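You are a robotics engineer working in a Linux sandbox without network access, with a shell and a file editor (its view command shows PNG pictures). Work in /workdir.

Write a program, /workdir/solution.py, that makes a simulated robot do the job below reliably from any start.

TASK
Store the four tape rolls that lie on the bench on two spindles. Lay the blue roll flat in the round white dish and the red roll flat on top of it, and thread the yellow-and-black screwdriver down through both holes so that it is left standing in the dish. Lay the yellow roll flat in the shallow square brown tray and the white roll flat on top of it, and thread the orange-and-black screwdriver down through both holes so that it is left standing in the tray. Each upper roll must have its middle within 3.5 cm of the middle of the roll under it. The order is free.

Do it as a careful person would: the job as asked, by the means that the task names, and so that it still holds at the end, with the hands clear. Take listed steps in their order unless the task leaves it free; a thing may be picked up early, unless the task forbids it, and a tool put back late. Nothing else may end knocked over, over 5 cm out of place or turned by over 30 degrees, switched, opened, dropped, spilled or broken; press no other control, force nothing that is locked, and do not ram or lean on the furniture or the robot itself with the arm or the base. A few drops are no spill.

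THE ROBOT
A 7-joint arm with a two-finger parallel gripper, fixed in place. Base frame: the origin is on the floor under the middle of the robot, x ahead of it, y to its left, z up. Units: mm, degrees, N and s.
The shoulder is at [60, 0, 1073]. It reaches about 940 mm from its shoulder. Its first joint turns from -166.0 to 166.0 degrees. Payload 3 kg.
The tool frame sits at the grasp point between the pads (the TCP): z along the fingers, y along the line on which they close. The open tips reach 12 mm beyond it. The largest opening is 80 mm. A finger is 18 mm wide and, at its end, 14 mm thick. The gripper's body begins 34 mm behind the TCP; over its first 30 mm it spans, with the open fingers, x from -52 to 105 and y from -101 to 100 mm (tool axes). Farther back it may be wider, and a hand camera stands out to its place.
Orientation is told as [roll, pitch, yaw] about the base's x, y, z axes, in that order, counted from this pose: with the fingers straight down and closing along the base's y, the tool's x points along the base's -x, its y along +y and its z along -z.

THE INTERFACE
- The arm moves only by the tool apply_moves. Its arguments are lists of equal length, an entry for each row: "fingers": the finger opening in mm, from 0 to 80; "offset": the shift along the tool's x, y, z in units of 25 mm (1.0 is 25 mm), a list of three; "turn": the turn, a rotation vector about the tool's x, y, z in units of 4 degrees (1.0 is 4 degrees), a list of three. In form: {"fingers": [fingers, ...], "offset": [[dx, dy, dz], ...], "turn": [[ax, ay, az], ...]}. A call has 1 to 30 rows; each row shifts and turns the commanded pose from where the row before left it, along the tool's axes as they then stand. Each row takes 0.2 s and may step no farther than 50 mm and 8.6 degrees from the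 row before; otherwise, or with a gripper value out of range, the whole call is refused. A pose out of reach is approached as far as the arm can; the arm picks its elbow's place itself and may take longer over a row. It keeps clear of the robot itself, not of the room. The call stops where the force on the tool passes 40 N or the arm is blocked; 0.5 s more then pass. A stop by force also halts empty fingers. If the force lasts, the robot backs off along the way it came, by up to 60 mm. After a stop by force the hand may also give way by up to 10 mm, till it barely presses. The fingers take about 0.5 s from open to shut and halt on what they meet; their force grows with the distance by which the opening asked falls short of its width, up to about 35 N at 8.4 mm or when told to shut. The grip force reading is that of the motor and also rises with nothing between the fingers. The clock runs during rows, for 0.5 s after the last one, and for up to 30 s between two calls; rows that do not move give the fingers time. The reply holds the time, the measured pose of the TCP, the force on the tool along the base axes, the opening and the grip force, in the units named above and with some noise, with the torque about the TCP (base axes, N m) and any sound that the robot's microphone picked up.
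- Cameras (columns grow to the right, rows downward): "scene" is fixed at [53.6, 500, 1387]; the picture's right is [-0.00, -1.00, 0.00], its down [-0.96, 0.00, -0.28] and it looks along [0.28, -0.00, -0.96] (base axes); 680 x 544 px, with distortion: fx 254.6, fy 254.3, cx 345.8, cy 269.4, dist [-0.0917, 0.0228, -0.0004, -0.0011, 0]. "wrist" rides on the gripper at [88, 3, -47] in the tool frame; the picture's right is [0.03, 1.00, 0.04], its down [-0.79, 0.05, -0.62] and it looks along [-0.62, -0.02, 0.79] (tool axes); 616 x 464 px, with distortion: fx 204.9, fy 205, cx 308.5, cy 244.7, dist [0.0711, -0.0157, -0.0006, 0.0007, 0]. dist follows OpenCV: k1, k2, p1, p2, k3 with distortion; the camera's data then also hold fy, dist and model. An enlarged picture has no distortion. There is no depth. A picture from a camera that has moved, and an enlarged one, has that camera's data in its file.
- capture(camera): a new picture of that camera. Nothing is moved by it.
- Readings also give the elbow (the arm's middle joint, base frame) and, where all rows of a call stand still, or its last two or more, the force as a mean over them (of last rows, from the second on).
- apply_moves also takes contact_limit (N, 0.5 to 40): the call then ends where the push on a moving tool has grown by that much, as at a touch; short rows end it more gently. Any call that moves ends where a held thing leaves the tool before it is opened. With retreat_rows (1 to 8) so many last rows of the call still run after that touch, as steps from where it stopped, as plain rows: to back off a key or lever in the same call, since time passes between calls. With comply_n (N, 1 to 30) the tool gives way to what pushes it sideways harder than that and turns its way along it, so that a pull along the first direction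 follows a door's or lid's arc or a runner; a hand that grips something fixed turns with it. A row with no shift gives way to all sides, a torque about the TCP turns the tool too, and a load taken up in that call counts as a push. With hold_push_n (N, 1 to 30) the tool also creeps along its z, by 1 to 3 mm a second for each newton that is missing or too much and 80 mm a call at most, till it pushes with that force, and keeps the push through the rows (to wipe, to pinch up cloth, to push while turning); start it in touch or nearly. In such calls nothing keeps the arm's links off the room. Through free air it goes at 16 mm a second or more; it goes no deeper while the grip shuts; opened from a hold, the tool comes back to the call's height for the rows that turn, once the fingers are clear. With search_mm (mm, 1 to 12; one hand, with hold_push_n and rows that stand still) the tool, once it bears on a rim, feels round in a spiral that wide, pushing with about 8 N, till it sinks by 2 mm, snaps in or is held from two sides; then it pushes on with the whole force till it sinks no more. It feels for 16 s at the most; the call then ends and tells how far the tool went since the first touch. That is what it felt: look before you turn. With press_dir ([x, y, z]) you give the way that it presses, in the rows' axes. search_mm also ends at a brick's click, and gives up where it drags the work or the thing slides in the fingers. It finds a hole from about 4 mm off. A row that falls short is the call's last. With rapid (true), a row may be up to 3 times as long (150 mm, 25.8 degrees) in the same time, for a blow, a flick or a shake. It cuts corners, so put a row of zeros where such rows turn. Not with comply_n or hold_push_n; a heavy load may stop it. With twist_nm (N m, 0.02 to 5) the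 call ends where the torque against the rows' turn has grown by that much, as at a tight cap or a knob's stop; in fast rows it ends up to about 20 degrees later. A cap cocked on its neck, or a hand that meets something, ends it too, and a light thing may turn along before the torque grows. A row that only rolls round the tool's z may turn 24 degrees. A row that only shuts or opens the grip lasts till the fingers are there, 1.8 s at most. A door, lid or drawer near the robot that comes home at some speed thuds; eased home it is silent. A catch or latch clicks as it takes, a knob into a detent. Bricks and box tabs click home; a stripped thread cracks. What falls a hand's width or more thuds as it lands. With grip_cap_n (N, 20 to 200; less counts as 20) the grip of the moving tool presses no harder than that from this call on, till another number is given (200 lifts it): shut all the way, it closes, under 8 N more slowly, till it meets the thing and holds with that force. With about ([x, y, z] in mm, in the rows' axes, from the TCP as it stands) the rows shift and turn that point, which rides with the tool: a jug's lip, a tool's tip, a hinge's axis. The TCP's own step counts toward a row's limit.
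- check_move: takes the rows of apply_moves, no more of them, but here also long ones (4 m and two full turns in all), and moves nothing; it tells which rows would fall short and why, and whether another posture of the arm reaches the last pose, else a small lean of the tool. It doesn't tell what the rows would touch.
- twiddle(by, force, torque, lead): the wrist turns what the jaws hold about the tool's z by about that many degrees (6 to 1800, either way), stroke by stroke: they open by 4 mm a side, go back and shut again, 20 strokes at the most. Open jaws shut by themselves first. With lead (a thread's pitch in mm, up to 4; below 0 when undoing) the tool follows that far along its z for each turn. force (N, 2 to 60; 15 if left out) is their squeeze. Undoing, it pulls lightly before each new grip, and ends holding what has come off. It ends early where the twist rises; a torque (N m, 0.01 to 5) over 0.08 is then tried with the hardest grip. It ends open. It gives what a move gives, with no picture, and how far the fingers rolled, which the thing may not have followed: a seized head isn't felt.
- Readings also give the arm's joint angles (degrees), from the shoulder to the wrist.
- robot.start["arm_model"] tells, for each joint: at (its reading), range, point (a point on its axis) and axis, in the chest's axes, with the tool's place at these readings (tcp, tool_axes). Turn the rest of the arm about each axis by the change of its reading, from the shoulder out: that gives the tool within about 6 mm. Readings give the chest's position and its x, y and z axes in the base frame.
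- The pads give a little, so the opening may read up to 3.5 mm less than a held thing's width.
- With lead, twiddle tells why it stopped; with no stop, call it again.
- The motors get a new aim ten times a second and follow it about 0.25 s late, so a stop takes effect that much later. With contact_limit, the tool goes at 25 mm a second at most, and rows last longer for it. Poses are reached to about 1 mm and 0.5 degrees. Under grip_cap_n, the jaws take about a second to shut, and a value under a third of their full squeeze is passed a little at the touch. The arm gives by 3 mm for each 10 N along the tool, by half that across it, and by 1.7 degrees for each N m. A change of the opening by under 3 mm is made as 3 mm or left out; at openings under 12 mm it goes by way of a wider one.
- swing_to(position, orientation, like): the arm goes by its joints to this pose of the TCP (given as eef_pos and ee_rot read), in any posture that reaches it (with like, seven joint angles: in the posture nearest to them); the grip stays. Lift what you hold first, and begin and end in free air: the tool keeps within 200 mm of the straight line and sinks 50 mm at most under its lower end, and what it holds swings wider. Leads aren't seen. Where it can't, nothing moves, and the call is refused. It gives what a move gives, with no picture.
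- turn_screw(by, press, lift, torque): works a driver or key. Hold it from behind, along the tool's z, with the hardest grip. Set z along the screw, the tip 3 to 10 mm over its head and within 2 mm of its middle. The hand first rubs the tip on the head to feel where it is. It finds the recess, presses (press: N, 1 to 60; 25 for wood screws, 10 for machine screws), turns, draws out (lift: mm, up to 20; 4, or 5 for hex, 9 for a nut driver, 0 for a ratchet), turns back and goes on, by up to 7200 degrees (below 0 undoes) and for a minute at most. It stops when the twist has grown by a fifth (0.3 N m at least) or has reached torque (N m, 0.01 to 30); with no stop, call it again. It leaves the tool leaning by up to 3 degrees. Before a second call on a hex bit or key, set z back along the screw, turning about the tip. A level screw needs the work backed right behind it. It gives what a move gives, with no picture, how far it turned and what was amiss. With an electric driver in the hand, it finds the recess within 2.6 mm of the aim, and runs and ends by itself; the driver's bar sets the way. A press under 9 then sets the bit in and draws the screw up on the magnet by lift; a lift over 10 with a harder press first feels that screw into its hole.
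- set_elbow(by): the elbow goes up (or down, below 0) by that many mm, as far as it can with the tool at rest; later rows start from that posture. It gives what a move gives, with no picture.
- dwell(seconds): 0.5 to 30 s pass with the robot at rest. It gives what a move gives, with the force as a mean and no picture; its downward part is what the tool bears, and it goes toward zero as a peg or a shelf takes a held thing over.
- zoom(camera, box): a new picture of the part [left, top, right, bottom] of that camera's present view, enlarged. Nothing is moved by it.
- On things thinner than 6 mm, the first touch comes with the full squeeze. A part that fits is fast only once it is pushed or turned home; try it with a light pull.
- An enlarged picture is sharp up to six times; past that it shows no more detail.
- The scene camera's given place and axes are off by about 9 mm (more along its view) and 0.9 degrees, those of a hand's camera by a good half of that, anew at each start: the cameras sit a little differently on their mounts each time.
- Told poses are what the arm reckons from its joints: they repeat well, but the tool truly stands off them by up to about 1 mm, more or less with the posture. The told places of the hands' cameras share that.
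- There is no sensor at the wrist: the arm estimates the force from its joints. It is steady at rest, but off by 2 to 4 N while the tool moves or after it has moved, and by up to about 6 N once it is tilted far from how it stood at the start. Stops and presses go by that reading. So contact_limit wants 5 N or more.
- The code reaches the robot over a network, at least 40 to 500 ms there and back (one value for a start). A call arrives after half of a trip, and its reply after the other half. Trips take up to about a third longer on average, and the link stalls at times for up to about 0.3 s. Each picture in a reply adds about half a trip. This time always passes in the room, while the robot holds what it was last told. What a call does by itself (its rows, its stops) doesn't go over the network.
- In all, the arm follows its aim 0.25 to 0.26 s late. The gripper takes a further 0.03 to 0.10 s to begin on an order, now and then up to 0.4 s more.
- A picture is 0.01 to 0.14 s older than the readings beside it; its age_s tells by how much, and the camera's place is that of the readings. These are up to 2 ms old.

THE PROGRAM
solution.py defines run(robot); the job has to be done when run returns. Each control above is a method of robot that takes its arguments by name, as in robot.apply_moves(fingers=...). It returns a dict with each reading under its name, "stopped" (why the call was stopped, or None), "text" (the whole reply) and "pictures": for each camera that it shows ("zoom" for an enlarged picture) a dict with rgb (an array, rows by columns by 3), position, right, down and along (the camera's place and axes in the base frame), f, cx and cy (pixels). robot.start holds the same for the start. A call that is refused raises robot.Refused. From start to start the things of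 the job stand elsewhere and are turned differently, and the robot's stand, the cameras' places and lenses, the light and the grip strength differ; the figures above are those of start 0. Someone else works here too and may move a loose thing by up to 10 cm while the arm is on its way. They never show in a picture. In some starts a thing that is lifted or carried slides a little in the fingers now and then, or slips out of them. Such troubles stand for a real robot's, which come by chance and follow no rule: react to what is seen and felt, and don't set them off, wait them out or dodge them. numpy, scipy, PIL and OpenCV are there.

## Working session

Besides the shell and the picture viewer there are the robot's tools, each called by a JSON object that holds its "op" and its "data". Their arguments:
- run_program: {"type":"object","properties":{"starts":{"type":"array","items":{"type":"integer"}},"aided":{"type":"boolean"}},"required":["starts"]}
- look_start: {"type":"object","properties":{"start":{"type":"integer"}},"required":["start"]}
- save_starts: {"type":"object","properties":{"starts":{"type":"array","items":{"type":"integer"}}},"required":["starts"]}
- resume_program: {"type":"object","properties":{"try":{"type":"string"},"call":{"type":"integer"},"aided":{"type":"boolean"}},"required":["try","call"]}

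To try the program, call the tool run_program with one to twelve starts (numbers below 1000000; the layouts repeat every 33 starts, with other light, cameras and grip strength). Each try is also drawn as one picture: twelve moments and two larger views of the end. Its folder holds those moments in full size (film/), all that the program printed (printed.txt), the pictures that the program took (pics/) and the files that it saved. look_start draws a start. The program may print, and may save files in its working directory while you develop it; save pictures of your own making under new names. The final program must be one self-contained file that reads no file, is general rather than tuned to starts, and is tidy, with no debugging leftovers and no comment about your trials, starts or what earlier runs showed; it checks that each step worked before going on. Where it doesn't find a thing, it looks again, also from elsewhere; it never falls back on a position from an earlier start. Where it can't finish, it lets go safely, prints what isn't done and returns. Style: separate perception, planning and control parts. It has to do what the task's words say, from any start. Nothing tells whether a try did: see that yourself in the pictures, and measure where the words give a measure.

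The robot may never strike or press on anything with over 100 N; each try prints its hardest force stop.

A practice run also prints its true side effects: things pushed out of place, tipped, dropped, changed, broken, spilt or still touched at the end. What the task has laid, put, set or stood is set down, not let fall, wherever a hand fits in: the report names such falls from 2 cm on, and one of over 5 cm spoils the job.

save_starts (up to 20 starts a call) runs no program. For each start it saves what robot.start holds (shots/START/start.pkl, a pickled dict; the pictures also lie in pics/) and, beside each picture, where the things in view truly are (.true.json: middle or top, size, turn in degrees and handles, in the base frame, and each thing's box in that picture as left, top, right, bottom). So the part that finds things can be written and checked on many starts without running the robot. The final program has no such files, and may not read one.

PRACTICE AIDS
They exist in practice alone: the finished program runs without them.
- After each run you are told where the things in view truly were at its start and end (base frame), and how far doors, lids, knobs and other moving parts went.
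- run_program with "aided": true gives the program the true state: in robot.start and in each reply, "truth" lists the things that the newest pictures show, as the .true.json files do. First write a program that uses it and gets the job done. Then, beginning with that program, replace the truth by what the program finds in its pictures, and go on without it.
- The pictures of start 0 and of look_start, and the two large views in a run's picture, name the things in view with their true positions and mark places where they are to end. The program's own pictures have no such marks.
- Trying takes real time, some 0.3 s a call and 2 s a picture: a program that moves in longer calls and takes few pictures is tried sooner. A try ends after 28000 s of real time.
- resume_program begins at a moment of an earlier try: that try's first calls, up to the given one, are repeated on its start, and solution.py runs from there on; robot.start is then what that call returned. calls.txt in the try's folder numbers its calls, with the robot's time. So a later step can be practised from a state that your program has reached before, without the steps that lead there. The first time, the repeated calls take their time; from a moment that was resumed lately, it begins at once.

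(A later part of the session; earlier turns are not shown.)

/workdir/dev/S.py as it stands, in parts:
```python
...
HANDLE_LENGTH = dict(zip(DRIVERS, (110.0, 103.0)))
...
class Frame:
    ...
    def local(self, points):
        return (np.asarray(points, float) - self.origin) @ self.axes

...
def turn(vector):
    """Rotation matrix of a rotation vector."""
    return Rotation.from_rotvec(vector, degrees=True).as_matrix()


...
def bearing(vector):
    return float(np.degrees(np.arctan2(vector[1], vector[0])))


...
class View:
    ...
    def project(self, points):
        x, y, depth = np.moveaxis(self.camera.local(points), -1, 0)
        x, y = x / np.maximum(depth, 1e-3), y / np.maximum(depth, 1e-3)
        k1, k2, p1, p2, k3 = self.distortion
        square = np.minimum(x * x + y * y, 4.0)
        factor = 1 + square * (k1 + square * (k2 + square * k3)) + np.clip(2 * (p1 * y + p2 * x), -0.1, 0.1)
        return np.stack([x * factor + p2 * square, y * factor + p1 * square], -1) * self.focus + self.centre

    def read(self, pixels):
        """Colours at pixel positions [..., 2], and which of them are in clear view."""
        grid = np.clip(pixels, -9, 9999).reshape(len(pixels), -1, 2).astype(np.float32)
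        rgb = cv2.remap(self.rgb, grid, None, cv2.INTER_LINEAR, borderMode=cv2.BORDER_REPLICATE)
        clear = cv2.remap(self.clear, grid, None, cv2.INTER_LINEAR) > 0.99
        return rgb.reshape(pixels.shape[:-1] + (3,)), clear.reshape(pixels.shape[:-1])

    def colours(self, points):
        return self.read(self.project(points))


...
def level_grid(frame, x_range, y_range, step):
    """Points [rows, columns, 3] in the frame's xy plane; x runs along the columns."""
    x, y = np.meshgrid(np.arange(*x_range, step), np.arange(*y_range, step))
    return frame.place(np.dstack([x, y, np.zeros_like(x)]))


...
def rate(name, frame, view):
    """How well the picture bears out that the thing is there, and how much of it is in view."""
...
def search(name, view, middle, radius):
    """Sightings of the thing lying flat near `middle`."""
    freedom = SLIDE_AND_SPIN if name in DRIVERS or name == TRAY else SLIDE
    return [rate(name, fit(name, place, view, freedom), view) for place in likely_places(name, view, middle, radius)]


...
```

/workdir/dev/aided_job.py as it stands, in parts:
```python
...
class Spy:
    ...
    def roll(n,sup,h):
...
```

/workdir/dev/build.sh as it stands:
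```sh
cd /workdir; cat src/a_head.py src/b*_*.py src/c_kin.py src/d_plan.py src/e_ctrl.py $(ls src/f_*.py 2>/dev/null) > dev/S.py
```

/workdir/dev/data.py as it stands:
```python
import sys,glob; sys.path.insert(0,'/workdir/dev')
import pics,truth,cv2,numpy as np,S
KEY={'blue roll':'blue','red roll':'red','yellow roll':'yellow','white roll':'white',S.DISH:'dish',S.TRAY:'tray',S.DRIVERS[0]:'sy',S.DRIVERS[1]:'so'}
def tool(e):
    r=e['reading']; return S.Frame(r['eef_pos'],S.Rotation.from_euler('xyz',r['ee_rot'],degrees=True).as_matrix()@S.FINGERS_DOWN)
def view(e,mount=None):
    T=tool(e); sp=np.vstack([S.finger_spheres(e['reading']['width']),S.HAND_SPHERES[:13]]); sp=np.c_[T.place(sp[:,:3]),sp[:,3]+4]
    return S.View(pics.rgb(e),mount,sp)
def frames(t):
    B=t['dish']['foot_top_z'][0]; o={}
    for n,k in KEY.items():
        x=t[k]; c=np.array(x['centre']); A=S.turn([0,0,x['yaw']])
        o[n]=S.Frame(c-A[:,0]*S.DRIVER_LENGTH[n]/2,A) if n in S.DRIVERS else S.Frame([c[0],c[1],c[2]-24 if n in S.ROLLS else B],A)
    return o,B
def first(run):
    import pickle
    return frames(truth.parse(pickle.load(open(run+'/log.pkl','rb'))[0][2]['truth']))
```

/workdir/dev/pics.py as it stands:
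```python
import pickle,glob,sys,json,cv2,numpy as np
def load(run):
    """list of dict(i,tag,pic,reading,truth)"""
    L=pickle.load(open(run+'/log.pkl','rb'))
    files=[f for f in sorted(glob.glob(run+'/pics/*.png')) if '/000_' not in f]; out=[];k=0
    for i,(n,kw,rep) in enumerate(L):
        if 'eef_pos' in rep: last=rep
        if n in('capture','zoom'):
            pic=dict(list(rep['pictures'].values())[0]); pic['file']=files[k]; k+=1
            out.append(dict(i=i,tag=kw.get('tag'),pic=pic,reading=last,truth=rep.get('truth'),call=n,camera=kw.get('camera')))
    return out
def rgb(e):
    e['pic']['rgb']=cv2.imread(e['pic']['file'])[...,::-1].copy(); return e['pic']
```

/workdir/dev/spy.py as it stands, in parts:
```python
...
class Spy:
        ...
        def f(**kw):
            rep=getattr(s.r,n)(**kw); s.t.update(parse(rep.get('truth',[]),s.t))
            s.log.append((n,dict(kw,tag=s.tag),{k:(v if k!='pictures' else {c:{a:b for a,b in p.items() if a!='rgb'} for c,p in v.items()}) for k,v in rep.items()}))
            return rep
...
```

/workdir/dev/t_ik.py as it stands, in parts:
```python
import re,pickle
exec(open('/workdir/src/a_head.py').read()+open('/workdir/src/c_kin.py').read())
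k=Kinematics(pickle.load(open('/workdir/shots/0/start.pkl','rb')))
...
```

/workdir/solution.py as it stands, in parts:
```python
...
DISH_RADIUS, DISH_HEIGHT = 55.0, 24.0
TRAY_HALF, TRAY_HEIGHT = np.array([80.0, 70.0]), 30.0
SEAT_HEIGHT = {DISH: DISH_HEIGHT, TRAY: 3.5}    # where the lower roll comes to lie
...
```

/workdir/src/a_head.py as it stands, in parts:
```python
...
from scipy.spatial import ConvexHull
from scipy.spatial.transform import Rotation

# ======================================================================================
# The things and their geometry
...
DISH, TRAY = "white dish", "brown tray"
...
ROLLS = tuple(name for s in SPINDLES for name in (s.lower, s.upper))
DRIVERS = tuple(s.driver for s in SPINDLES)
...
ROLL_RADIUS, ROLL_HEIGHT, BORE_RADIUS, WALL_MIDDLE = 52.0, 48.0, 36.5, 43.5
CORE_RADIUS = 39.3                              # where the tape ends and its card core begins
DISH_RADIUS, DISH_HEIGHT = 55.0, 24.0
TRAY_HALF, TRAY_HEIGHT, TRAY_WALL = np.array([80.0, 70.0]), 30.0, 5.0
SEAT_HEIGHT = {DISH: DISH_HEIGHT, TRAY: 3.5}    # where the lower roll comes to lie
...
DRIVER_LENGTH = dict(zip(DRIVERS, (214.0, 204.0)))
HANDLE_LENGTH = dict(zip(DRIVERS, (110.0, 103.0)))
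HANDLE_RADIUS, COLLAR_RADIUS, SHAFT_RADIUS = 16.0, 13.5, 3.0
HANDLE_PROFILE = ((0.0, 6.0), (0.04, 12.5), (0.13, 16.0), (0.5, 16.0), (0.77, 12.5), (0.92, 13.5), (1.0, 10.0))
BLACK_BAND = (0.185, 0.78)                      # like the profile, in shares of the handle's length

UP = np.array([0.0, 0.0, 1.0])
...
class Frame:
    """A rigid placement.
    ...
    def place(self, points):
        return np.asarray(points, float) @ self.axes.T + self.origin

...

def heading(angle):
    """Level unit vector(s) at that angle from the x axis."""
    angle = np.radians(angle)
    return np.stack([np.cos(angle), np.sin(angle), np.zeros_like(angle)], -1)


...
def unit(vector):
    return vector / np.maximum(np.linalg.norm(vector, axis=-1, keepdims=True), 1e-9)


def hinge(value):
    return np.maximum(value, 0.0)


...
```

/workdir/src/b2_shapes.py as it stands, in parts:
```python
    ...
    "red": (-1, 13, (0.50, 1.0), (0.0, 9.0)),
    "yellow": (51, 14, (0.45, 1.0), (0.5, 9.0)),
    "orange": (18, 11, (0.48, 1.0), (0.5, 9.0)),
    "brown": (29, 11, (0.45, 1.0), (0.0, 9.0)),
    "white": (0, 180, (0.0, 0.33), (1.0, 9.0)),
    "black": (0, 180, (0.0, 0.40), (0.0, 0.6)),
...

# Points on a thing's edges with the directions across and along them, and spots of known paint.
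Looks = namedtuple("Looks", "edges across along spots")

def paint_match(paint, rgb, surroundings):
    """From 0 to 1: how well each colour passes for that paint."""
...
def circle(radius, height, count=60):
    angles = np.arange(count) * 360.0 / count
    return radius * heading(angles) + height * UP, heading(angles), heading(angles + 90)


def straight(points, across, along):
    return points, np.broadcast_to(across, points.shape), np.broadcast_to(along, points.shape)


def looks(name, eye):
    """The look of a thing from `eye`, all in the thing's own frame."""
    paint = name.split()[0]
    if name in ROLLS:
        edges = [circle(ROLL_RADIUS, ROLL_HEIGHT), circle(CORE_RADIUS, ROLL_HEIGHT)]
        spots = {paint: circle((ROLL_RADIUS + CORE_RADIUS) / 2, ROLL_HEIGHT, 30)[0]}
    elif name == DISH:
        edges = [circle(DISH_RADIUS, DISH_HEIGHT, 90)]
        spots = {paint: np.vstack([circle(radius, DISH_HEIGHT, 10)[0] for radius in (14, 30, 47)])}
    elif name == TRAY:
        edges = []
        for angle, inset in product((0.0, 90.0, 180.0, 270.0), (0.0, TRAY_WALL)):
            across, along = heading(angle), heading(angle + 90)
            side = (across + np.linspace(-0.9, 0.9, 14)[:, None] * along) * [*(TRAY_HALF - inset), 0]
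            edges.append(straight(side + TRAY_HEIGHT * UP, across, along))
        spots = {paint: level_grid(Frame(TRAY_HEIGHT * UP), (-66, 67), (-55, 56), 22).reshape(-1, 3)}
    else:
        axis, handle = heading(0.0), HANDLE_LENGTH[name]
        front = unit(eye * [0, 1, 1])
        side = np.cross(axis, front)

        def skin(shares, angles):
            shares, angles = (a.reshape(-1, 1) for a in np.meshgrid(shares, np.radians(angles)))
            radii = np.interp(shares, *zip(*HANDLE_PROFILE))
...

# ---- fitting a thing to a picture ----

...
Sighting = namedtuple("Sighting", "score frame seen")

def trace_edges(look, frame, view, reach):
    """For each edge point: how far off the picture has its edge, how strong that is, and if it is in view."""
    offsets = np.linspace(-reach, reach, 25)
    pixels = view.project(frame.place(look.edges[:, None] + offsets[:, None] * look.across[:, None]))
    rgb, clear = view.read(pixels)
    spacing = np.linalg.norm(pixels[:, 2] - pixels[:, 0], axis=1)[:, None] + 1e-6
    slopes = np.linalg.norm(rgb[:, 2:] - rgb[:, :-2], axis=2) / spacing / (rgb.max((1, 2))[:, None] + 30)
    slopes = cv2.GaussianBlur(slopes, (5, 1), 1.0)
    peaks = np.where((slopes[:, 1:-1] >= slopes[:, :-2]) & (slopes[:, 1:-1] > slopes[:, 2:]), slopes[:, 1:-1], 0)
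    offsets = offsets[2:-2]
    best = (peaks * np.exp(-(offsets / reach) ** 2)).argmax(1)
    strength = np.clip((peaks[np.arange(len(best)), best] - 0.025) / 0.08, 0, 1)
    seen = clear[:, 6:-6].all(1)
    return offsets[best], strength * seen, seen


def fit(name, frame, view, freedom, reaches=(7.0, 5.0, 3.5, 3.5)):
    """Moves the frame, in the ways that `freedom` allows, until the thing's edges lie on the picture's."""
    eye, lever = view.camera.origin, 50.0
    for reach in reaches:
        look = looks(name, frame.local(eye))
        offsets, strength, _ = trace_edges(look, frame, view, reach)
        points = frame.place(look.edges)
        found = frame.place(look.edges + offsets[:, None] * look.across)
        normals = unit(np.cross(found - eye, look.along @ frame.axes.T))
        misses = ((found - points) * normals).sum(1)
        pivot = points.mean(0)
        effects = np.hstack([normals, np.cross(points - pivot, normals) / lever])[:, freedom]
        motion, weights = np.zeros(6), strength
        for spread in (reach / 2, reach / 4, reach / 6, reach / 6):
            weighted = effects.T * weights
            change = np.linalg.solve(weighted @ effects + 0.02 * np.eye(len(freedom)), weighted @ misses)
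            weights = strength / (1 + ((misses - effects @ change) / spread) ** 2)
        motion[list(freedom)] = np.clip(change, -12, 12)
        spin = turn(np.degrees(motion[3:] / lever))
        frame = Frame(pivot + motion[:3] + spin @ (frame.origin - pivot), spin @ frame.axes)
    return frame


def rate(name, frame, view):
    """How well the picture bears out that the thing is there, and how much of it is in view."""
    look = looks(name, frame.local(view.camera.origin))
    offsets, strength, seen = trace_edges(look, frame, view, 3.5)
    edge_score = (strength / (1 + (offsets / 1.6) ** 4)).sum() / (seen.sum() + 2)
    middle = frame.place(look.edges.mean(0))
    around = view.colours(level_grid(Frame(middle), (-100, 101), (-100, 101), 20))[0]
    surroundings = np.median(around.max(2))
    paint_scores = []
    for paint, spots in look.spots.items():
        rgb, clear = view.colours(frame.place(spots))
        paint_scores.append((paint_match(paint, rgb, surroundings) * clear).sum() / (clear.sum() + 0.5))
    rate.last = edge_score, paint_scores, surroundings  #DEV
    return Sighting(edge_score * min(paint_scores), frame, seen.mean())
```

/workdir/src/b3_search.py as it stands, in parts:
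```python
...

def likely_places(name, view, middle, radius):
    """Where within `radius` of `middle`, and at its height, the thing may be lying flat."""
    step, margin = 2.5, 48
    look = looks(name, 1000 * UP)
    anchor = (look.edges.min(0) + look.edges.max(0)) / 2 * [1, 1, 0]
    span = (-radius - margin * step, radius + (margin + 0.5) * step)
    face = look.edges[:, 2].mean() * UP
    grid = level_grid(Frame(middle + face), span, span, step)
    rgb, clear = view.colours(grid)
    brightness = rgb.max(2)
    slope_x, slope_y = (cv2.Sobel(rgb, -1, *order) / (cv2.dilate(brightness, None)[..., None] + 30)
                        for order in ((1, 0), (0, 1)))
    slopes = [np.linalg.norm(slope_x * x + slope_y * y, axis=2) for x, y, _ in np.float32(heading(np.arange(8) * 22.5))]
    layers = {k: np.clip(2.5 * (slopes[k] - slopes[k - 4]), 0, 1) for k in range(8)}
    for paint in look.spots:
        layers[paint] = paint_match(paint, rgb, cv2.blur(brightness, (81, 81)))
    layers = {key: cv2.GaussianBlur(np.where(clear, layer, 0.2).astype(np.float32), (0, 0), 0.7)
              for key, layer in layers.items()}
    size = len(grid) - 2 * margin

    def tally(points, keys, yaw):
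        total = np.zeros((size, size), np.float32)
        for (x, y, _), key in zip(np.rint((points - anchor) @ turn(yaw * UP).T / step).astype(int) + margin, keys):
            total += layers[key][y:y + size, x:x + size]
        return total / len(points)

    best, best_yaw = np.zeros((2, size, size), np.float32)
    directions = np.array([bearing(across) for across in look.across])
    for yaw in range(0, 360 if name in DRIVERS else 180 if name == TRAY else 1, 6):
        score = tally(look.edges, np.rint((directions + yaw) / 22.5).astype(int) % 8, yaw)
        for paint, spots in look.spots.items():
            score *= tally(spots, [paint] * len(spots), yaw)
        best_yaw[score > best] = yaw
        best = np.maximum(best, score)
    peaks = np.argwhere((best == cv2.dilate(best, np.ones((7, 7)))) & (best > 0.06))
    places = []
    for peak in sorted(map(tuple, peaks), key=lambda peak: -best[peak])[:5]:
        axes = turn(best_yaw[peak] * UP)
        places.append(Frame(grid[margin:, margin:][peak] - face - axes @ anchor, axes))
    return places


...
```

View /workdir/view/s.png

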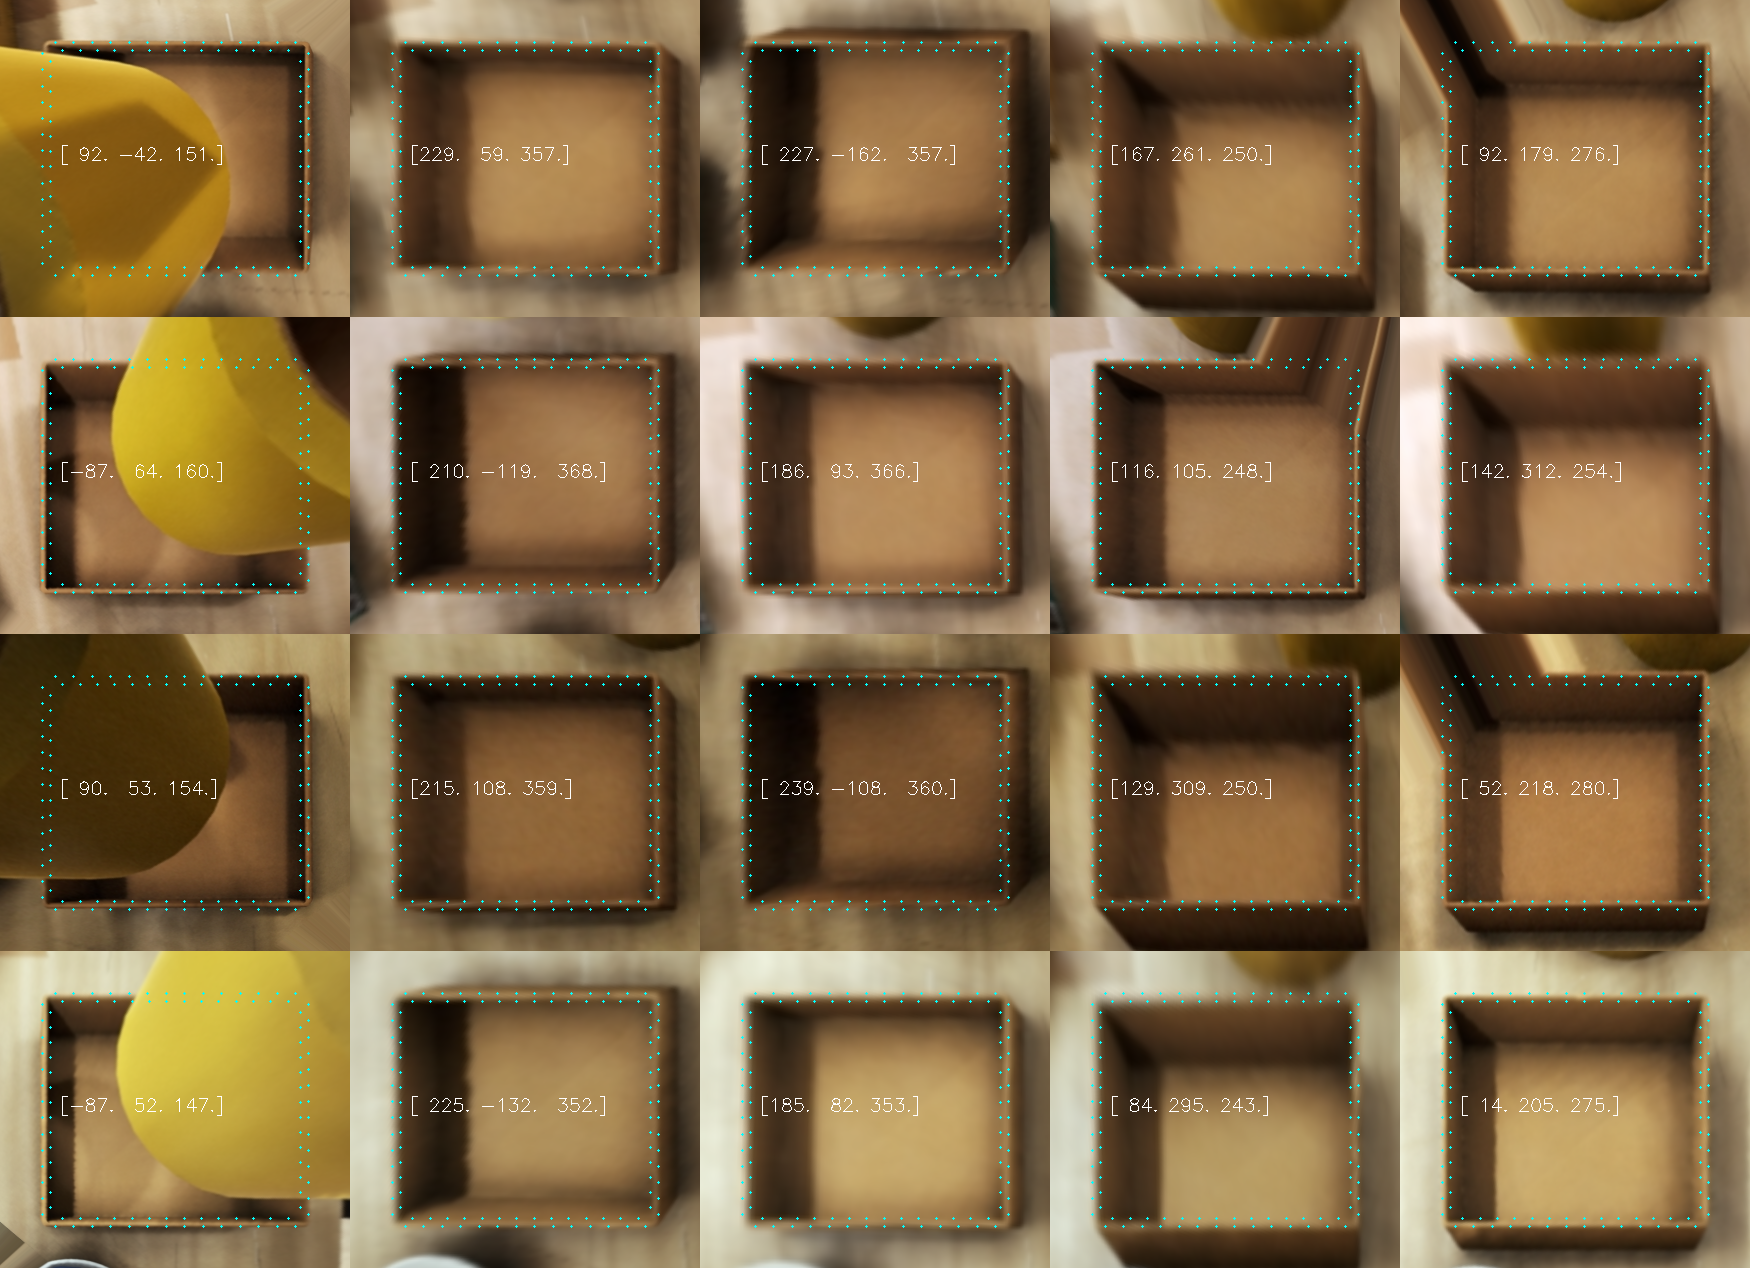

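```bash
cd /workdir && python3 - <<'E'
s=open('/workdir/src/b2_shapes.py').read()
s=s.replace('''        edges = [circle(ROLL_RADIUS, ROLL_HEIGHT), circle(CORE_RADIUS, ROLL_HEIGHT)]
        spots = {paint: circle((ROLL_RADIUS + CORE_RADIUS) / 2, ROLL_HEIGHT, 30)[0]}
''','''        rim = circle(ROLL_RADIUS, ROLL_HEIGHT)
        edges = [circle(CORE_RADIUS, ROLL_HEIGHT), [part[rim[1] @ eye < ROLL_RADIUS] for part in rim]]
        core = circle(CORE_RADIUS - 3, ROLL_HEIGHT - 14, 30)[0]
        spots = {paint: circle((ROLL_RADIUS + CORE_RADIUS) / 2, ROLL_HEIGHT, 30)[0],
                 "card": core[np.argsort(core @ eye)[:10]]}
''')
s=s.replace('''        for angle, inset in product((0.0, 90.0, 180.0, 270.0), (0.0, TRAY_WALL)):
            across, along = heading(angle), heading(angle + 90)
            side = (across + np.linspace(-0.9, 0.9, 14)[:, None] * along) * [*(TRAY_HALF - inset), 0]
            edges.append(straight(side + TRAY_HEIGHT * UP, across, along))
''','''        for across, along in zip(*circle(1, 0, 4)[1:]):
            foot = (across + np.linspace(-0.93, 0.93, 20)[:, None] * along) * [*TRAY_HALF, 0]
            rim = foot - across + TRAY_HEIGHT * UP
            facing = (eye - foot[0]) @ across > 0
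            edges.append(straight(np.vstack([foot, rim[::3]]) if facing else rim, across, along))
''')
s=s.replace('''    "white":''','''    "card": (25, 25, (0.35, 1.0), (0.0, 1.0)),
    "white":''')
a=s.index('def trace_edges'); b=s.index('def fit(')
s=s[:a]+'''def trace_edges(look, frame, view, reach):
    """For each edge point: how far off the picture has its edge, how clear that is, and if it is in view."""
    offsets = np.linspace(-reach, reach, 33)
    lines = look.edges[:, None] + offsets[:, None] * look.across[:, None]
    pixels = view.project(frame.place([lines + aside * look.along[:, None] for aside in (-2.0, 0.0, 2.0)]))
    rgb, clear = view.read(pixels)
    across = np.linalg.norm(np.gradient(rgb.mean(0), offsets, axis=1), axis=2)
    along = np.linalg.norm(rgb[2] - rgb[0], axis=2) / 4.0
    across, along = (cv2.GaussianBlur(slopes, (7, 1), 1.3) for slopes in (across, along))
    pixel = 2 * reach / (np.linalg.norm(pixels[1, :, -1] - pixels[1, :, 0], axis=1) + 1.0)
    sharpness = (across - 2 * along) * (np.clip(pixel, 0.8, 2.0) / (rgb[1].max((1, 2)) + 30))[:, None]
    crest = (across[:, 1:-1] >= across[:, :-2]) & (across[:, 1:-1] > across[:, 2:])
    peaks, offsets = hinge(sharpness[:, 1:-1]) * crest, offsets[1:-1]
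    best = (peaks * np.exp(-(offsets / reach) ** 2)).argmax(1)
    seen = clear[1, :, 10:-10].all(1)
    return offsets[best], seen * np.clip((peaks[np.arange(len(best)), best] - 0.015) / 0.06, 0, 1), seen


'''+s[b:]
s=s.replace("trace_edges(look, frame, view, 3.5)","trace_edges(look, frame, view, 6.0)").replace("(offsets / 1.6)","(offsets / 2.2)")
open('/workdir/src/b2_shapes.py','w').write(s)
s=open('/workdir/src/a_head.py').read()
s=s.replace("TRAY_HALF, TRAY_HEIGHT, TRAY_WALL = np.array([80.0, 70.0]), 30.0, 5.0","TRAY_HALF, TRAY_HEIGHT = np.array([80.0, 70.0]), 30.0")
open('/workdir/src/a_head.py','w').write(s)
s=open('/workdir/src/b3_search.py').read()
a=s.index('def likely_places'); b=s.index('    layers = {key: cv2.Gauss')
s=s[:a]+'''def edge_layers(rgb):
    """How clear an edge each pixel has, for eight directions across it."""
    brightness = cv2.dilate(rgb.max(2), None)[..., None] + 30
    slope_x, slope_y = (cv2.Sobel(rgb, -1, *order) / brightness for order in ((1, 0), (0, 1)))
    slopes = np.array([np.linalg.norm(slope_x * x + slope_y * y, axis=2)
                       for x, y, _ in np.float32(heading(np.arange(8) * 22.5))])
    return np.clip(1.5 * (slopes - 2 * np.roll(slopes, 4, 0)), 0, 1)


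def likely_places(name, view, middle, radius):
    """Where within `radius` of `middle`, and at its height, the thing may be lying flat."""
    step, margin = 2.5, 48
    look = looks(name, 1000 * UP)
    anchor = (look.edges.min(0) + look.edges.max(0)) / 2 * [1, 1, 0]
    span = (-radius - margin * step, radius + (margin + 0.5) * step)
    face = look.edges[:, 2].mean() * UP
    grid = level_grid(Frame(middle + face), span, span, step)
    rgb, clear = view.colours(grid)
    edges = edge_layers(rgb)
    if name == TRAY:        # its outline is the rim on the far sides and the foot on the near ones
        edges = np.maximum(edges, edge_layers(view.colours(grid - face)[0]))
    look.spots.pop("card", None)
    layers = dict(enumerate(edges))
    for paint in look.spots:
        layers[paint] = paint_match(paint, rgb, cv2.blur(rgb.max(2), (81, 81)))
'''+s[b:]
open('/workdir/src/b3_search.py','w').write(s)
E
sh dev/build.sh && (python3 dev/t_search.py 1 > /tmp/o1 &  python3 dev/t_search.py 0; wait; cat /tmp/o1)
```

```text
yellow roll 29 [0.52 0.72] [ 5.5 11.4 14. ] 0.32,5.5,009_start19,2 0.44,14.0,010_start28,10 0.48,4.3,010_start28,18 
    BAD 0.12,1.0,579,009_start8,6 0.12,1.0,827,010_start8,18 0.13,1.0,884,010_start8,18
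white dish 35 [0.61 0.9 ] [ 7.8 11.6 13.4] 0.49,7.9,009_start5,6 0.53,4.6,009_start5,4 0.55,5.9,010_start5,18 
    BAD 0.16,1.0,386,009_start17,2 0.18,1.0,545,009_start17,2 0.18,1.0,563,009_start17,2
brown tray 32 [0.49 0.68] [ 7.   9.2 16.5] 0.4,4.2,010_start28,10 0.45,8.8,009_start19,4 0.47,7.8,009_start19,2 
    BAD 0.39,0.66,29,008_start4,2 0.54,0.72,413,009_start3,6 0.55,1.0,307,009_start8,6
yellow screwdriver 22 [0.44 0.58] [ 8.8 15.6 16.7] 0.26,11.8,009_start1,2 0.43,9.6,009_start30,4 0.44,16.0,010_start28,10 
    BAD 0.25,1.0,554,010_start8,18 0.26,1.0,890,009_start8,6 0.34,1.0,97,009_start17,4
orange screwdriver 15 [0.37 0.48] [ 5.9 12.5 16.5] 0.29,12.8,009_start1,2 0.34,5.9,010_start28,18 0.42,5.7,009_start3,2 
    BAD 0.25,1.0,656,009_start2,2 0.26,1.0,862,009_start5,6 0.33,1.0,22,010_start28,10
blue roll 30 [0.57 0.72] [ 6.4  9.4 12.7] 0.56,5.4,009_start2,4 0.56,7.4,009_start5,6 0.57,7.2,010_start19,18 
    BAD 0.0,1.0,954,010_start17,2 0.01,1.0,902,010_start19,2 0.03,0.96,885,009_start19,2
white roll 30 [0.63 0.84] [ 7.6 13.1 18.1] 0.57,0.7,010_start28,10 0.57,8.8,010_start28,2 0.58,14.4,009_start5,6 
    BAD 0.13,1.0,526,009_start19,2 0.14,1.0,702,010_start19,2 0.17,1.0,537,009_start1,2
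red roll 18 [0.57 0.73] [ 6.4 11.5 15. ] 0.53,7.4,009_start5,6 0.55,6.4,010_start28,2 0.58,5.1,009_start19,6 
    BAD 0.1,1.0,1260,010_start8,2 0.11,0.63,1216,009_start8,2 0.12,1.0,1166,009_start30,2
1.089878797531128
yellow roll 17 [0.57 0.77] [0.9 1.7 2.6] 0.43,0.2,009_start1,2 0.5,0.4,009_start19,2 0.62,0.9,009_start1,4 
    BAD 0.19,0.63,205,008_start4,10 0.21,0.59,62,008_start4,14 0.22,0.59,64,008_start4,14
brown tray 34 [0.64 0.76] [1.1 2.8 8.3] 0.53,8.3,008_start4,14 0.58,4.4,009_start5,4 0.62,0.7,009_start1,12 
    BAD 0.52,0.79,412,009_start3,6 0.54,1.0,307,009_start8,6 0.55,0.91,34,008_start4,14
yellow screwdriver 9 [0.45 0.6 ] [3.7 5.1 6.5] 0.26,1.8,009_start1,2 0.5,3.7,009_start19,2 0.54,4.4,009_start30,2 
    BAD 0.29,1.0,98,009_start17,12 0.35,1.0,99,009_start17,4 0.36,0.77,368,009_start17,4
orange screwdriver 9 [0.32 0.46] [2.6 5.  5.1] 0.28,1.2,009_start1,2 0.33,3.0,009_start3,2 0.43,5.0,008_start4,6 
    BAD 0.25,1.0,581,009_start30,6 0.26,1.0,660,009_start2,2 0.28,1.0,862,009_start5,6
blue roll 44 [0.68 0.76] [0.4 1.3 2.1] 0.55,0.3,009_start2,4 0.56,0.6,009_start30,4 0.66,0.4,009_start17,4 
    BAD 0.02,1.0,837,009_start3,2 0.02,1.0,900,009_start19,2 0.02,1.0,926,008_start4,6
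white roll 34 [0.84 0.88] [1.4 1.8 2.2] 0.76,1.7,009_start1,6 0.77,0.9,009_start1,4 0.81,1.8,009_start17,4 
    BAD 0.11,1.0,1013,009_start1,2 0.13,1.0,542,009_start1,2 0.16,1.0,528,009_start19,2
white dish 54 [0.86 0.93] [1.  1.5 2.4] 0.77,0.4,009_start1,12 0.79,0.7,009_start1,6 0.79,2.0,009_start30,12 
    BAD 0.16,1.0,391,009_start17,2 0.16,1.0,398,009_start17,2 0.17,1.0,551,009_start17,2
red roll 14 [0.65 0.69] [0.9 1.6 1.7] 0.61,0.4,009_start1,6 0.65,1.3,009_start2,2 0.65,1.7,009_start30,8 
    BAD 0.12,0.63,1227,009_start8,2 0.12,1.0,1170,009_start30,2 0.12,1.0,1182,009_start3,2
1.07808256149292
```

```bash
cd /workdir && cat >> dev/data.py <<'E'
def tile(n,f,v,txt='',size=290):
    lk=S.looks(n,f.local(v.camera.origin)); o,st,seen=S.trace_edges(lk,f,v,6.); r=S.rate(n,f,v)
    P=v.project(f.place(lk.edges)); Q=P[seen] if seen.sum()>5 else P; c=(Q.min(0)+Q.max(0))/2; k=size/(np.ptp(Q,axis=0).max()*1.35+8)
    im=cv2.warpAffine(v.rgb*(.6+.4*v.clear[...,None]),np.c_[np.eye(2)*k,size/2-c*k],(size,size),flags=cv2.INTER_CUBIC).clip(0,255)[...,::-1].astype(np.uint8).copy()
    u=lambda p:tuple(map(int,np.clip(np.rint((p-c)*k+size/2),-999,999)))
    for p,a in zip(P,st/(1+(o/2.2)**4)): cv2.circle(im,u(p),1,(int(255*(1-a)),int(255*a),int(255*(1-a))),-1)
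    for sp in lk.spots.values():
        for p in v.project(f.place(sp)): cv2.circle(im,u(p),0,(255,255,255),-1)
    cv2.putText(im,'%.2f e%.2f p%s s%.2f'%(r.score,S.rate.last[0],np.round(S.rate.last[1],2),r.seen),(2,14),0,.45,(255,255,255)); cv2.putText(im,txt,(2,size-5),0,.45,(255,255,255))
    return im
def tiles(T,cols=6):
    T=list(T)
    while len(T)%cols: T.append(T[0]*0)
    cv2.imwrite('/workdir/view/s.png',np.vstack([np.hstack(T[i:i+cols]) for i in range(0,len(T),cols)]))
E
python3 - <<'E'
import sys,pickle; sys.path.insert(0,'dev')
from data import *
M=pickle.load(open('/tmp/mounts.pkl','rb')); T=[]
Y,O=S.DRIVERS
for n,run,i,good in[(S.TRAY,'008_start4',14,1),(S.TRAY,'009_start5',4,1),(S.TRAY,'009_start1',12,1),(S.TRAY,'009_start3',6,0),(S.TRAY,'009_start8',6,0),(S.TRAY,'008_start4',14,0),(Y,'009_start1',2,1),(Y,'009_start19',2,1),(Y,'009_start30',2,1),(Y,'009_start17',4,0),(Y,'009_start8',6,0),(Y,'009_start2',6,1),(O,'009_start1',2,1),(O,'009_start3',2,1),(O,'008_start4',6,1),(O,'009_start30',6,0),(O,'009_start2',2,0),(O,'009_start5',6,0)]:
    run='runs/'+run; F,B=frames(truth.load(int(run.split('start')[1]))); f=F[n]; e=[e for e in pics.load(run) if e['i']==i][0]
    v=view(e,S.Frame(M[run][:3],S.turn(M[run][3:]))); mid=v.camera.origin+230*S.heading(S.bearing(v.camera.axes[:,2])); mid[2]=f.origin[2]
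    c=max([x for x in S.search(n,v,mid,400) if (np.linalg.norm(x.frame.origin-f.origin)<22)==good],key=lambda x:x.score)
    T.append(tile(n,c.frame,v,run[9:]+str(f.local(c.frame.origin).round())))
tiles(T)
E
```

```text
(no output)
```

View /workdir/view/s.png

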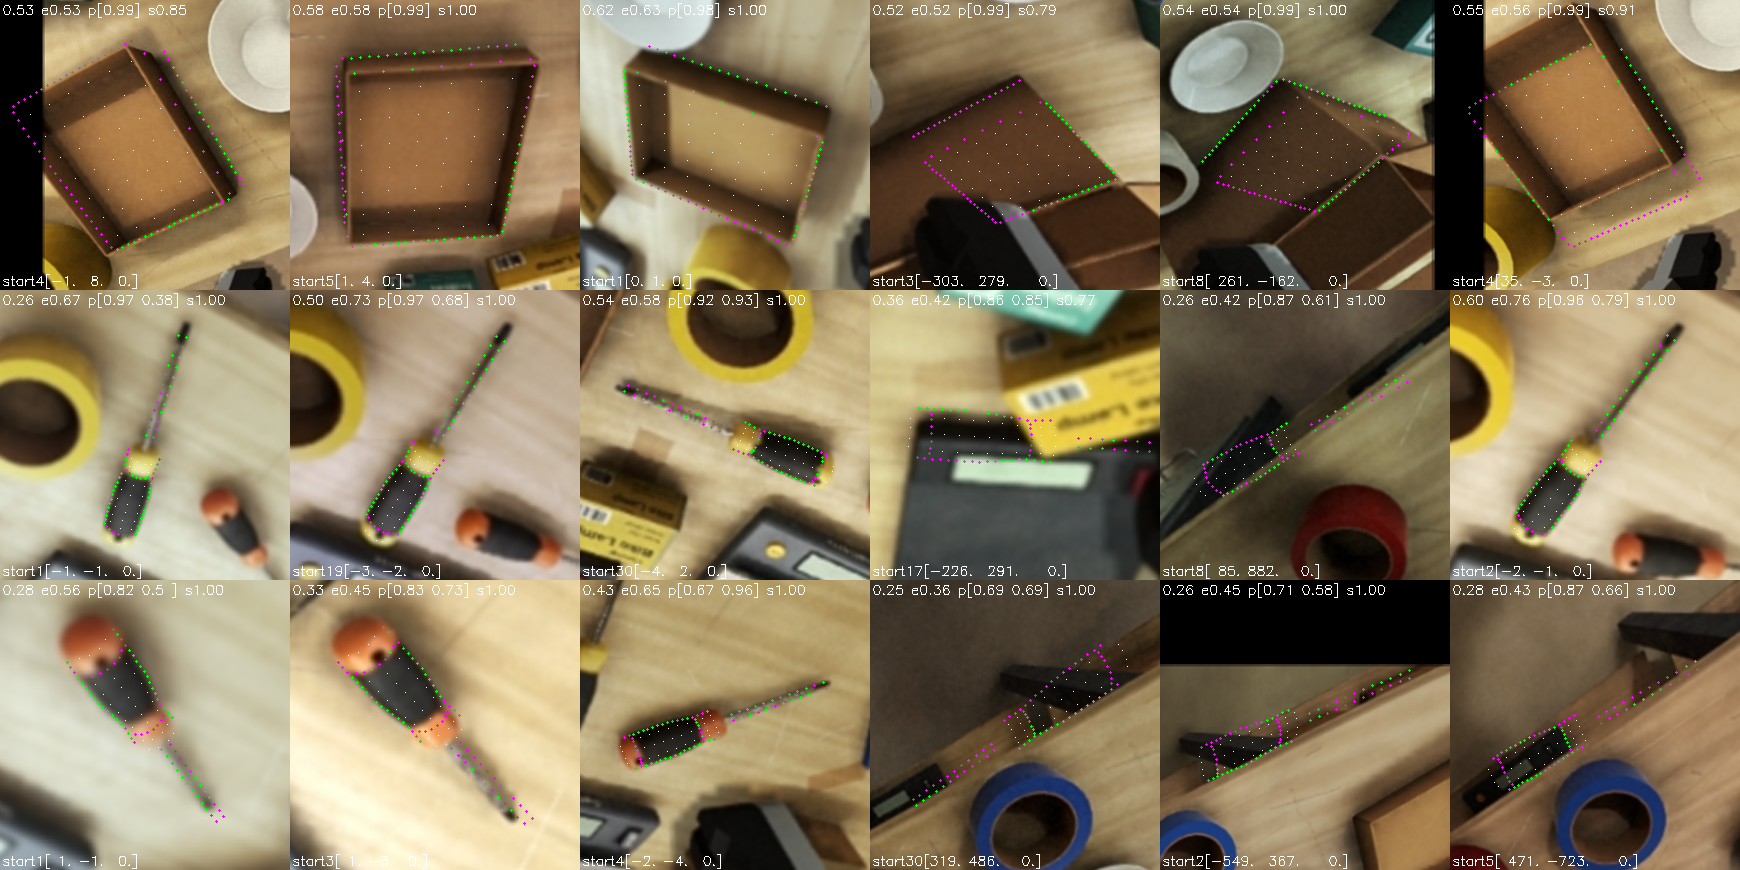

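```bash
cd /workdir && python3 - <<'E'
import sys,pickle; sys.path.insert(0,'dev')
from data import *
for k in('sy','so'):
    R=[]
    for s in range(33):
        t=truth.load(s); x=t[k]; B=t['dish']['foot_top_z'][0]; d=(np.array(x['handles'][0])-x['centre'])@S.turn([0,0,x['yaw']]); R.append((x['tilt'],x['centre'][2]-B,*d,x['foot_top_z'][1]-B))
    print(k,np.mean(R,0).round(2),np.std(R,0).round(2),x['size'])
M=pickle.load(open('/tmp/mounts.pkl','rb'))
for n in S.DRIVERS:
    D=[]
    for run in M:
        F,B=frames(truth.load(int(run.split('start')[1]))); f=F[n]; f.origin[2]=B+15.5; first=True
        for e in pics.load(run):
            if e['tag'] in('survey','calib','hover yellow roll') or (e['tag']=='hover '+n and first):
                first&=e['tag']!='hover '+n
                v=view(e,S.Frame(M[run][:3],S.turn(M[run][3:]))); r=S.rate(n,f,v)
                if r.seen>.9 and r.score>.1 and np.linalg.norm(v.camera.origin-f.origin)<480: D.append((f,v))
    def sc(p):
        S.BLACK_BAND=(p[2]/S.HANDLE_LENGTH[n],p[3]/S.HANDLE_LENGTH[n]); S.SHAFT_RADIUS=p[7]
        S.HANDLE_PROFILE=((0.0, 6.0), (0.04, 12.5), (0.13, p[4]), (0.5, p[5]), (0.77, p[6]), (0.92, 13.5), (1.0, 10.0)); o=0
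        for f,v in D:
            g=f@S.Frame([0,p[8],p[0]],S.turn([0,p[1],p[9]])); a,b,c=S.trace_edges(S.looks(n,g.local(v.camera.origin)),g,v,6.); o+=np.mean(b/(1+(a/1.5)**2))
        return o/len(D)
    p=np.array([0,1,19,.78*S.HANDLE_LENGTH[n],16,16,12.5,3,0,0]); b=sc(p); print(len(D),b)
    for step in(2,1,1,.5,.5,.25):
        for i in range(10):
            for sg in(1,-1):
                q=p.copy(); q[i]+=sg*step*(.5 if i in(1,7,9) else 1); c=sc(q)
                if c>b: b,p=c,q; break
    print(n,p.round(1),b)
E
```

```text
sy [ 0.000e+00  1.536e+01 -6.020e+01 -6.000e-02 -5.800e-01  3.079e+01] [0.   0.48 0.4  0.46 0.49 0.41] [214.0, 34.0, 31.0]
so [  0.    15.33 -56.54  -0.13  -0.55  30.7 ] [0.   0.47 0.37 0.5  0.5  0.46] [204.0, 34.0, 31.0]
14 0.46980797352118225
yellow screwdriver [ 1.   2.2 16.2 82.  17.  16.5 11.8  1.4 -0.5  0. ] 0.5990350238736927
11 0.448839554144519
orange screwdriver [ 0.5  2.  16.8 75.3 16.5 16.5 12.2  0.6  0.  -0.5] 0.5671603165254727
```

```bash
cd /workdir && python3 - <<'E'
s=open('/workdir/src/a_head.py').read()
s=s.replace("(110.0, 103.0)","(107.0, 99.0)").replace("(0.185, 0.78) ","(0.16, 0.763) ").replace("(0.13, 16.0), (0.5, 16.0), (0.77, 12.5)","(0.13, 16.5), (0.5, 16.5), (0.77, 12.0)")
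s=s.replace('''def heading(angle):''','''def lying(name, place, yaw=0.0):
    """The frame of a thing that lies on a level surface at `place`."""
    frame = Frame(place, turn(yaw * UP))
    return frame @ Frame(HANDLE_RADIUS * UP, turn([0, 2.1, 0])) if name in DRIVERS else frame


def heading(angle):''')
open('/workdir/src/a_head.py','w').write(s)
s=open('/workdir/src/b2_shapes.py').read()
s=s.replace('(51, 14, (0.45, 1.0)','(52, 14, (0.40, 1.0)').replace('(18, 11, (0.48, 1.0)','(18, 11, (0.45, 1.0)')
s=s.replace('''# Points on a thing's edges with the directions across and along them, and spots of known paint.
Looks = namedtuple("Looks", "edges across along spots")''','''# Points on a thing's edges, the directions across and along them, the number of the edge that each
# belongs to, and its patches: pairs of a paint and some points that have it.
Looks = namedtuple("Looks", "edges across along numbers patches")''')
a=s.index('def looks'); b=s.index('# ---- fitting')
s=s[:a]+'''def roll_looks(paint, eye):
    rim = circle(ROLL_RADIUS, ROLL_HEIGHT)
    core = circle(BORE_RADIUS, ROLL_HEIGHT - 14, 30)[0]
    return ([circle(CORE_RADIUS, ROLL_HEIGHT), [part[rim[1] @ eye < ROLL_RADIUS] for part in rim]],
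            [(paint, circle((ROLL_RADIUS + CORE_RADIUS) / 2, ROLL_HEIGHT, 30)[0]),
             ("card", core[np.argsort(core @ eye)[:10]])])


def dish_looks(paint):
    return ([circle(DISH_RADIUS, DISH_HEIGHT, 90)],
            [(paint, np.vstack([circle(radius, DISH_HEIGHT, 10)[0] for radius in (14, 30, 47)]))])


def tray_looks(paint, eye):
    edges = []
    for across, along in zip(*circle(1, 0, 4)[1:]):
        foot = (across + np.linspace(-0.93, 0.93, 20)[:, None] * along) * [*TRAY_HALF, 0]
        rim = foot - across + TRAY_HEIGHT * UP
        facing = (eye - foot[0]) @ across > 0
        edges.append(straight(np.vstack([foot, rim[::3]]) if facing else rim, across, along))
    return edges, [(paint, level_grid(Frame(TRAY_HEIGHT * UP), (-66, 67), (-55, 56), 22).reshape(-1, 3))]


def driver_looks(paint, eye, handle, length):
    axis, front = heading(0.0), unit(eye * [0, 1, 1])
    side = np.cross(axis, front)

    def skin(shares, angles):
        shares, angles = (a.reshape(-1, 1) for a in np.meshgrid(shares, np.radians(angles)))
        radii = np.interp(shares, *zip(*HANDLE_PROFILE))
        return shares * handle * axis + radii * (np.cos(angles) * front + np.sin(angles) * side)

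    shaft = np.linspace(handle + 12, length - 8, 12)[:, None] * axis
    edges = [straight(skin(np.linspace(0.18, 0.74, 14), angle), side, axis) for angle in (-90, 90)]
    edges += [straight(skin(share, np.linspace(-50, 50, 8)), axis, side) for share in BLACK_BAND]
    edges += [straight(np.vstack([shaft - 2 * side, shaft + 2 * side]), side, axis)]
    return edges, [(paint, skin(0.09, (-50, -30, 30, 50))),
                   ("black", skin(np.linspace(0.24, 0.68, 6), (-40, 0, 40))),
                   (paint, skin((0.83, 0.9), (-40, -15, 15, 40)))]


def looks(name, eye):
    """The look of a thing from `eye`, all in the thing's own frame."""
    paint = name.split()[0]
    if name in DRIVERS:
        edges, patches = driver_looks(paint, eye, HANDLE_LENGTH[name], DRIVER_LENGTH[name])
    elif name in ROLLS:
        edges, patches = roll_looks(paint, eye)
    else:
        edges, patches = dish_looks(paint) if name == DISH else tray_looks(paint, eye)
    numbers = np.repeat(np.arange(len(edges)), [len(edge[0]) for edge in edges])
    return Looks(*map(np.vstack, zip(*edges)), numbers, patches)


'''+s[b:]
a=s.index('def rate')
s=s[:a]+'''def rate(name, frame, view):
    """How well the picture bears out each edge and patch of the thing, and how much of it is in view."""
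    look = looks(name, frame.local(view.camera.origin))
    offsets, clearness, seen = trace_edges(look, frame, view, 6.0)
    borne_out = np.bincount(look.numbers, clearness / (1 + (offsets / 2.2) ** 4))
    edge_scores = (borne_out + 0.5) / (np.bincount(look.numbers, seen) + 1.5)
    around = level_grid(Frame(frame.place(look.edges.mean(0))), (-100, 101), (-100, 101), 20)
    surroundings = np.median(view.colours(around)[0].max(2))
    paint_scores = []
    for paint, points in look.patches:
        rgb, clear = view.colours(frame.place(points))
        paint_scores.append((paint_match(paint, rgb, surroundings) @ clear + 0.1) / (clear.sum() + 0.15))
    rate.last = gmean(edge_scores), paint_scores, surroundings  #DEV
    return Sighting(gmean(edge_scores) * np.prod(paint_scores) ** 0.7, frame, seen.mean())


'''
s=s.replace("reaches=(7.0, 5.0, 3.5, 3.5)","reaches=(8.0, 6.0, 5.0, 3.5, 3.5)")
open('/workdir/src/b2_shapes.py','w').write(s)
s=open('/workdir/src/b3_search.py').read()
s=s.replace('''    look.spots.pop("card", None)
''','''    patches = [patch for patch in look.patches if patch[0] != "card"]
''').replace("for paint in look.spots:","for paint in dict(patches):").replace("for paint, spots in look.spots.items():\n            score *= tally(spots, [paint] * len(spots), yaw)","for paint, points in patches:\n            score *= 0.15 + 0.85 * tally(points, [paint] * len(points), yaw)")
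s=s.replace('''        axes = turn(best_yaw[peak] * UP)
        places.append(Frame(grid[margin:, margin:][peak] - face - axes @ anchor, axes))''','''        yaw = best_yaw[peak]
        places.append(lying(name, grid[margin:, margin:][peak] - face - turn(yaw * UP) @ anchor, yaw))''')
s=s.replace("face = look.edges[:, 2].mean() * UP","face = lying(name, 0 * UP).place(look.edges)[:, 2].mean() * UP")
open('/workdir/src/b3_search.py','w').write(s)
s=open('/workdir/src/a_head.py').read()
s=s.replace("from scipy.spatial.transform import Rotation\n","from scipy.spatial.transform import Rotation\nfrom scipy.stats import gmean\n")
open('/workdir/src/a_head.py','w').write(s)
E
sed -i 's/mid\[2\]=f.origin\[2\]/mid[2]=B/' dev/t_search.py
sh dev/build.sh && (python3 dev/t_search.py 1 > /tmp/o1 &  python3 dev/t_search.py 0; wait; cat /tmp/o1)
```

```text
yellow roll 29 [0.57 0.78] [ 5.4 11.3 13.6] 0.36,4.7,009_start19,2 0.48,13.6,010_start28,10 0.51,4.5,010_start28,18 
    BAD 0.13,1.0,827,010_start8,18 0.13,1.0,924,009_start5,6 0.17,1.0,579,009_start8,6
white dish 35 [0.63 0.92] [ 7.5 11.7 13.3] 0.5,7.8,009_start5,6 0.54,4.7,009_start5,4 0.57,6.0,010_start5,18 
    BAD 0.17,1.0,386,009_start17,2 0.18,1.0,215,009_start17,2 0.19,1.0,545,009_start17,2
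brown tray 32 [0.35 0.66] [ 7.2  9.3 15. ] 0.27,8.8,009_start19,4 0.31,3.2,010_start5,10 0.32,7.4,010_start17,2 
    BAD 0.39,0.66,30,008_start4,2 0.39,0.95,47,010_start17,2 0.45,1.0,42,010_start5,2
yellow screwdriver 22 [0.38 0.5 ] [ 7.4 14.2 18.2] 0.03,18.2,009_start19,2 0.19,11.0,009_start1,2 0.37,7.4,009_start3,2 
    BAD 0.1,1.0,437,009_start30,6 0.12,0.93,304,008_start4,2 0.12,1.0,87,009_start19,2
orange screwdriver 15 [0.35 0.49] [ 7.  12.6 14.3] 0.31,6.4,010_start19,2 0.33,12.7,010_start28,18 0.37,12.4,009_start1,2 
    BAD 0.13,1.0,858,009_start5,6 0.17,0.84,95,009_start17,4 0.19,0.76,22,009_start2,4
blue roll 30 [0.62 0.78] [ 6.4  9.4 12.8] 0.59,7.4,010_start19,18 0.6,7.4,009_start5,6 0.61,9.2,010_start28,2 
    BAD 0.03,1.0,979,008_start4,6 0.04,0.96,884,009_start19,2 0.05,0.46,876,009_start19,2
white roll 30 [0.69 0.87] [ 7.7 13.  17.9] 0.58,8.7,010_start28,2 0.63,14.3,009_start5,6 0.65,0.6,010_start28,10 
    BAD 0.13,1.0,502,009_start2,6 0.17,1.0,526,009_start19,2 0.23,1.0,537,009_start1,2
red roll 18 [0.62 0.79] [ 6.3 11.4 14.9] 0.55,7.3,009_start5,6 0.58,6.3,010_start28,2 0.63,5.1,009_start19,6 
    BAD 0.12,1.0,1252,010_start17,2 0.15,1.0,1259,010_start8,2 0.16,0.63,1217,009_start8,2
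1.3196594715118408
yellow roll 17 [0.6  0.82] [0.9 1.7 2.7] 0.48,0.4,009_start1,2 0.53,0.5,009_start19,2 0.64,1.0,009_start2,6 
    BAD 0.16,0.41,70,009_start1,14 0.16,1.0,577,009_start8,6 0.17,1.0,447,009_start8,8
brown tray 34 [0.56 0.76] [1.2 3.  8.3] 0.32,5.1,009_start3,4 0.35,8.3,008_start4,14 0.48,2.0,009_start2,14 
    BAD 0.4,0.66,26,009_start17,14 0.46,1.0,36,009_start3,4 0.47,1.0,37,009_start3,4
yellow screwdriver 9 [0.17 0.53] [ 1.6  4.9 15.6] 0.03,15.6,009_start19,2 0.2,0.9,009_start1,2 0.5,2.2,009_start5,2 
    BAD 0.19,0.47,139,009_start19,10 0.26,1.0,96,009_start17,12 0.33,1.0,94,009_start17,12
orange screwdriver 9 [0.25 0.5 ] [ 2.5  5.  10.1] 0.01,10.1,009_start30,2 0.31,1.6,009_start1,2 0.43,3.3,009_start19,2 
    BAD 0.15,0.84,96,009_start17,4 0.15,1.0,858,009_start5,6 0.18,1.0,31,008_start4,12
blue roll 44 [0.74 0.82] [0.4 1.3 2. ] 0.66,0.3,009_start2,4 0.66,0.6,009_start30,4 0.74,0.3,009_start17,4 
    BAD 0.02,1.0,925,008_start4,6 0.03,1.0,967,008_start4,6 0.03,1.0,1085,009_start19,2
white roll 34 [0.88 0.93] [1.4 1.8 2.1] 0.82,1.0,009_start1,4 0.83,1.5,009_start1,6 0.88,0.4,009_start8,10 
    BAD 0.19,1.0,542,009_start1,2 0.24,1.0,528,009_start19,2 0.41,0.43,565,009_start8,14
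white dish 54 [0.89 0.96] [1.  1.5 2.4] 0.79,0.4,009_start1,12 0.81,0.7,009_start1,6 0.81,2.0,009_start30,12 
    BAD 0.17,1.0,398,009_start17,2 0.18,1.0,551,009_start17,2 0.19,1.0,488,009_start17,2
red roll 14 [0.71 0.76] [0.9 1.6 1.7] 0.65,0.7,009_start1,6 0.71,1.2,009_start2,2 0.71,1.7,009_start30,8 
    BAD 0.15,1.0,1170,009_start30,2 0.15,1.0,1182,009_start3,2 0.16,0.63,1214,009_start8,2
1.4183204174041748
```

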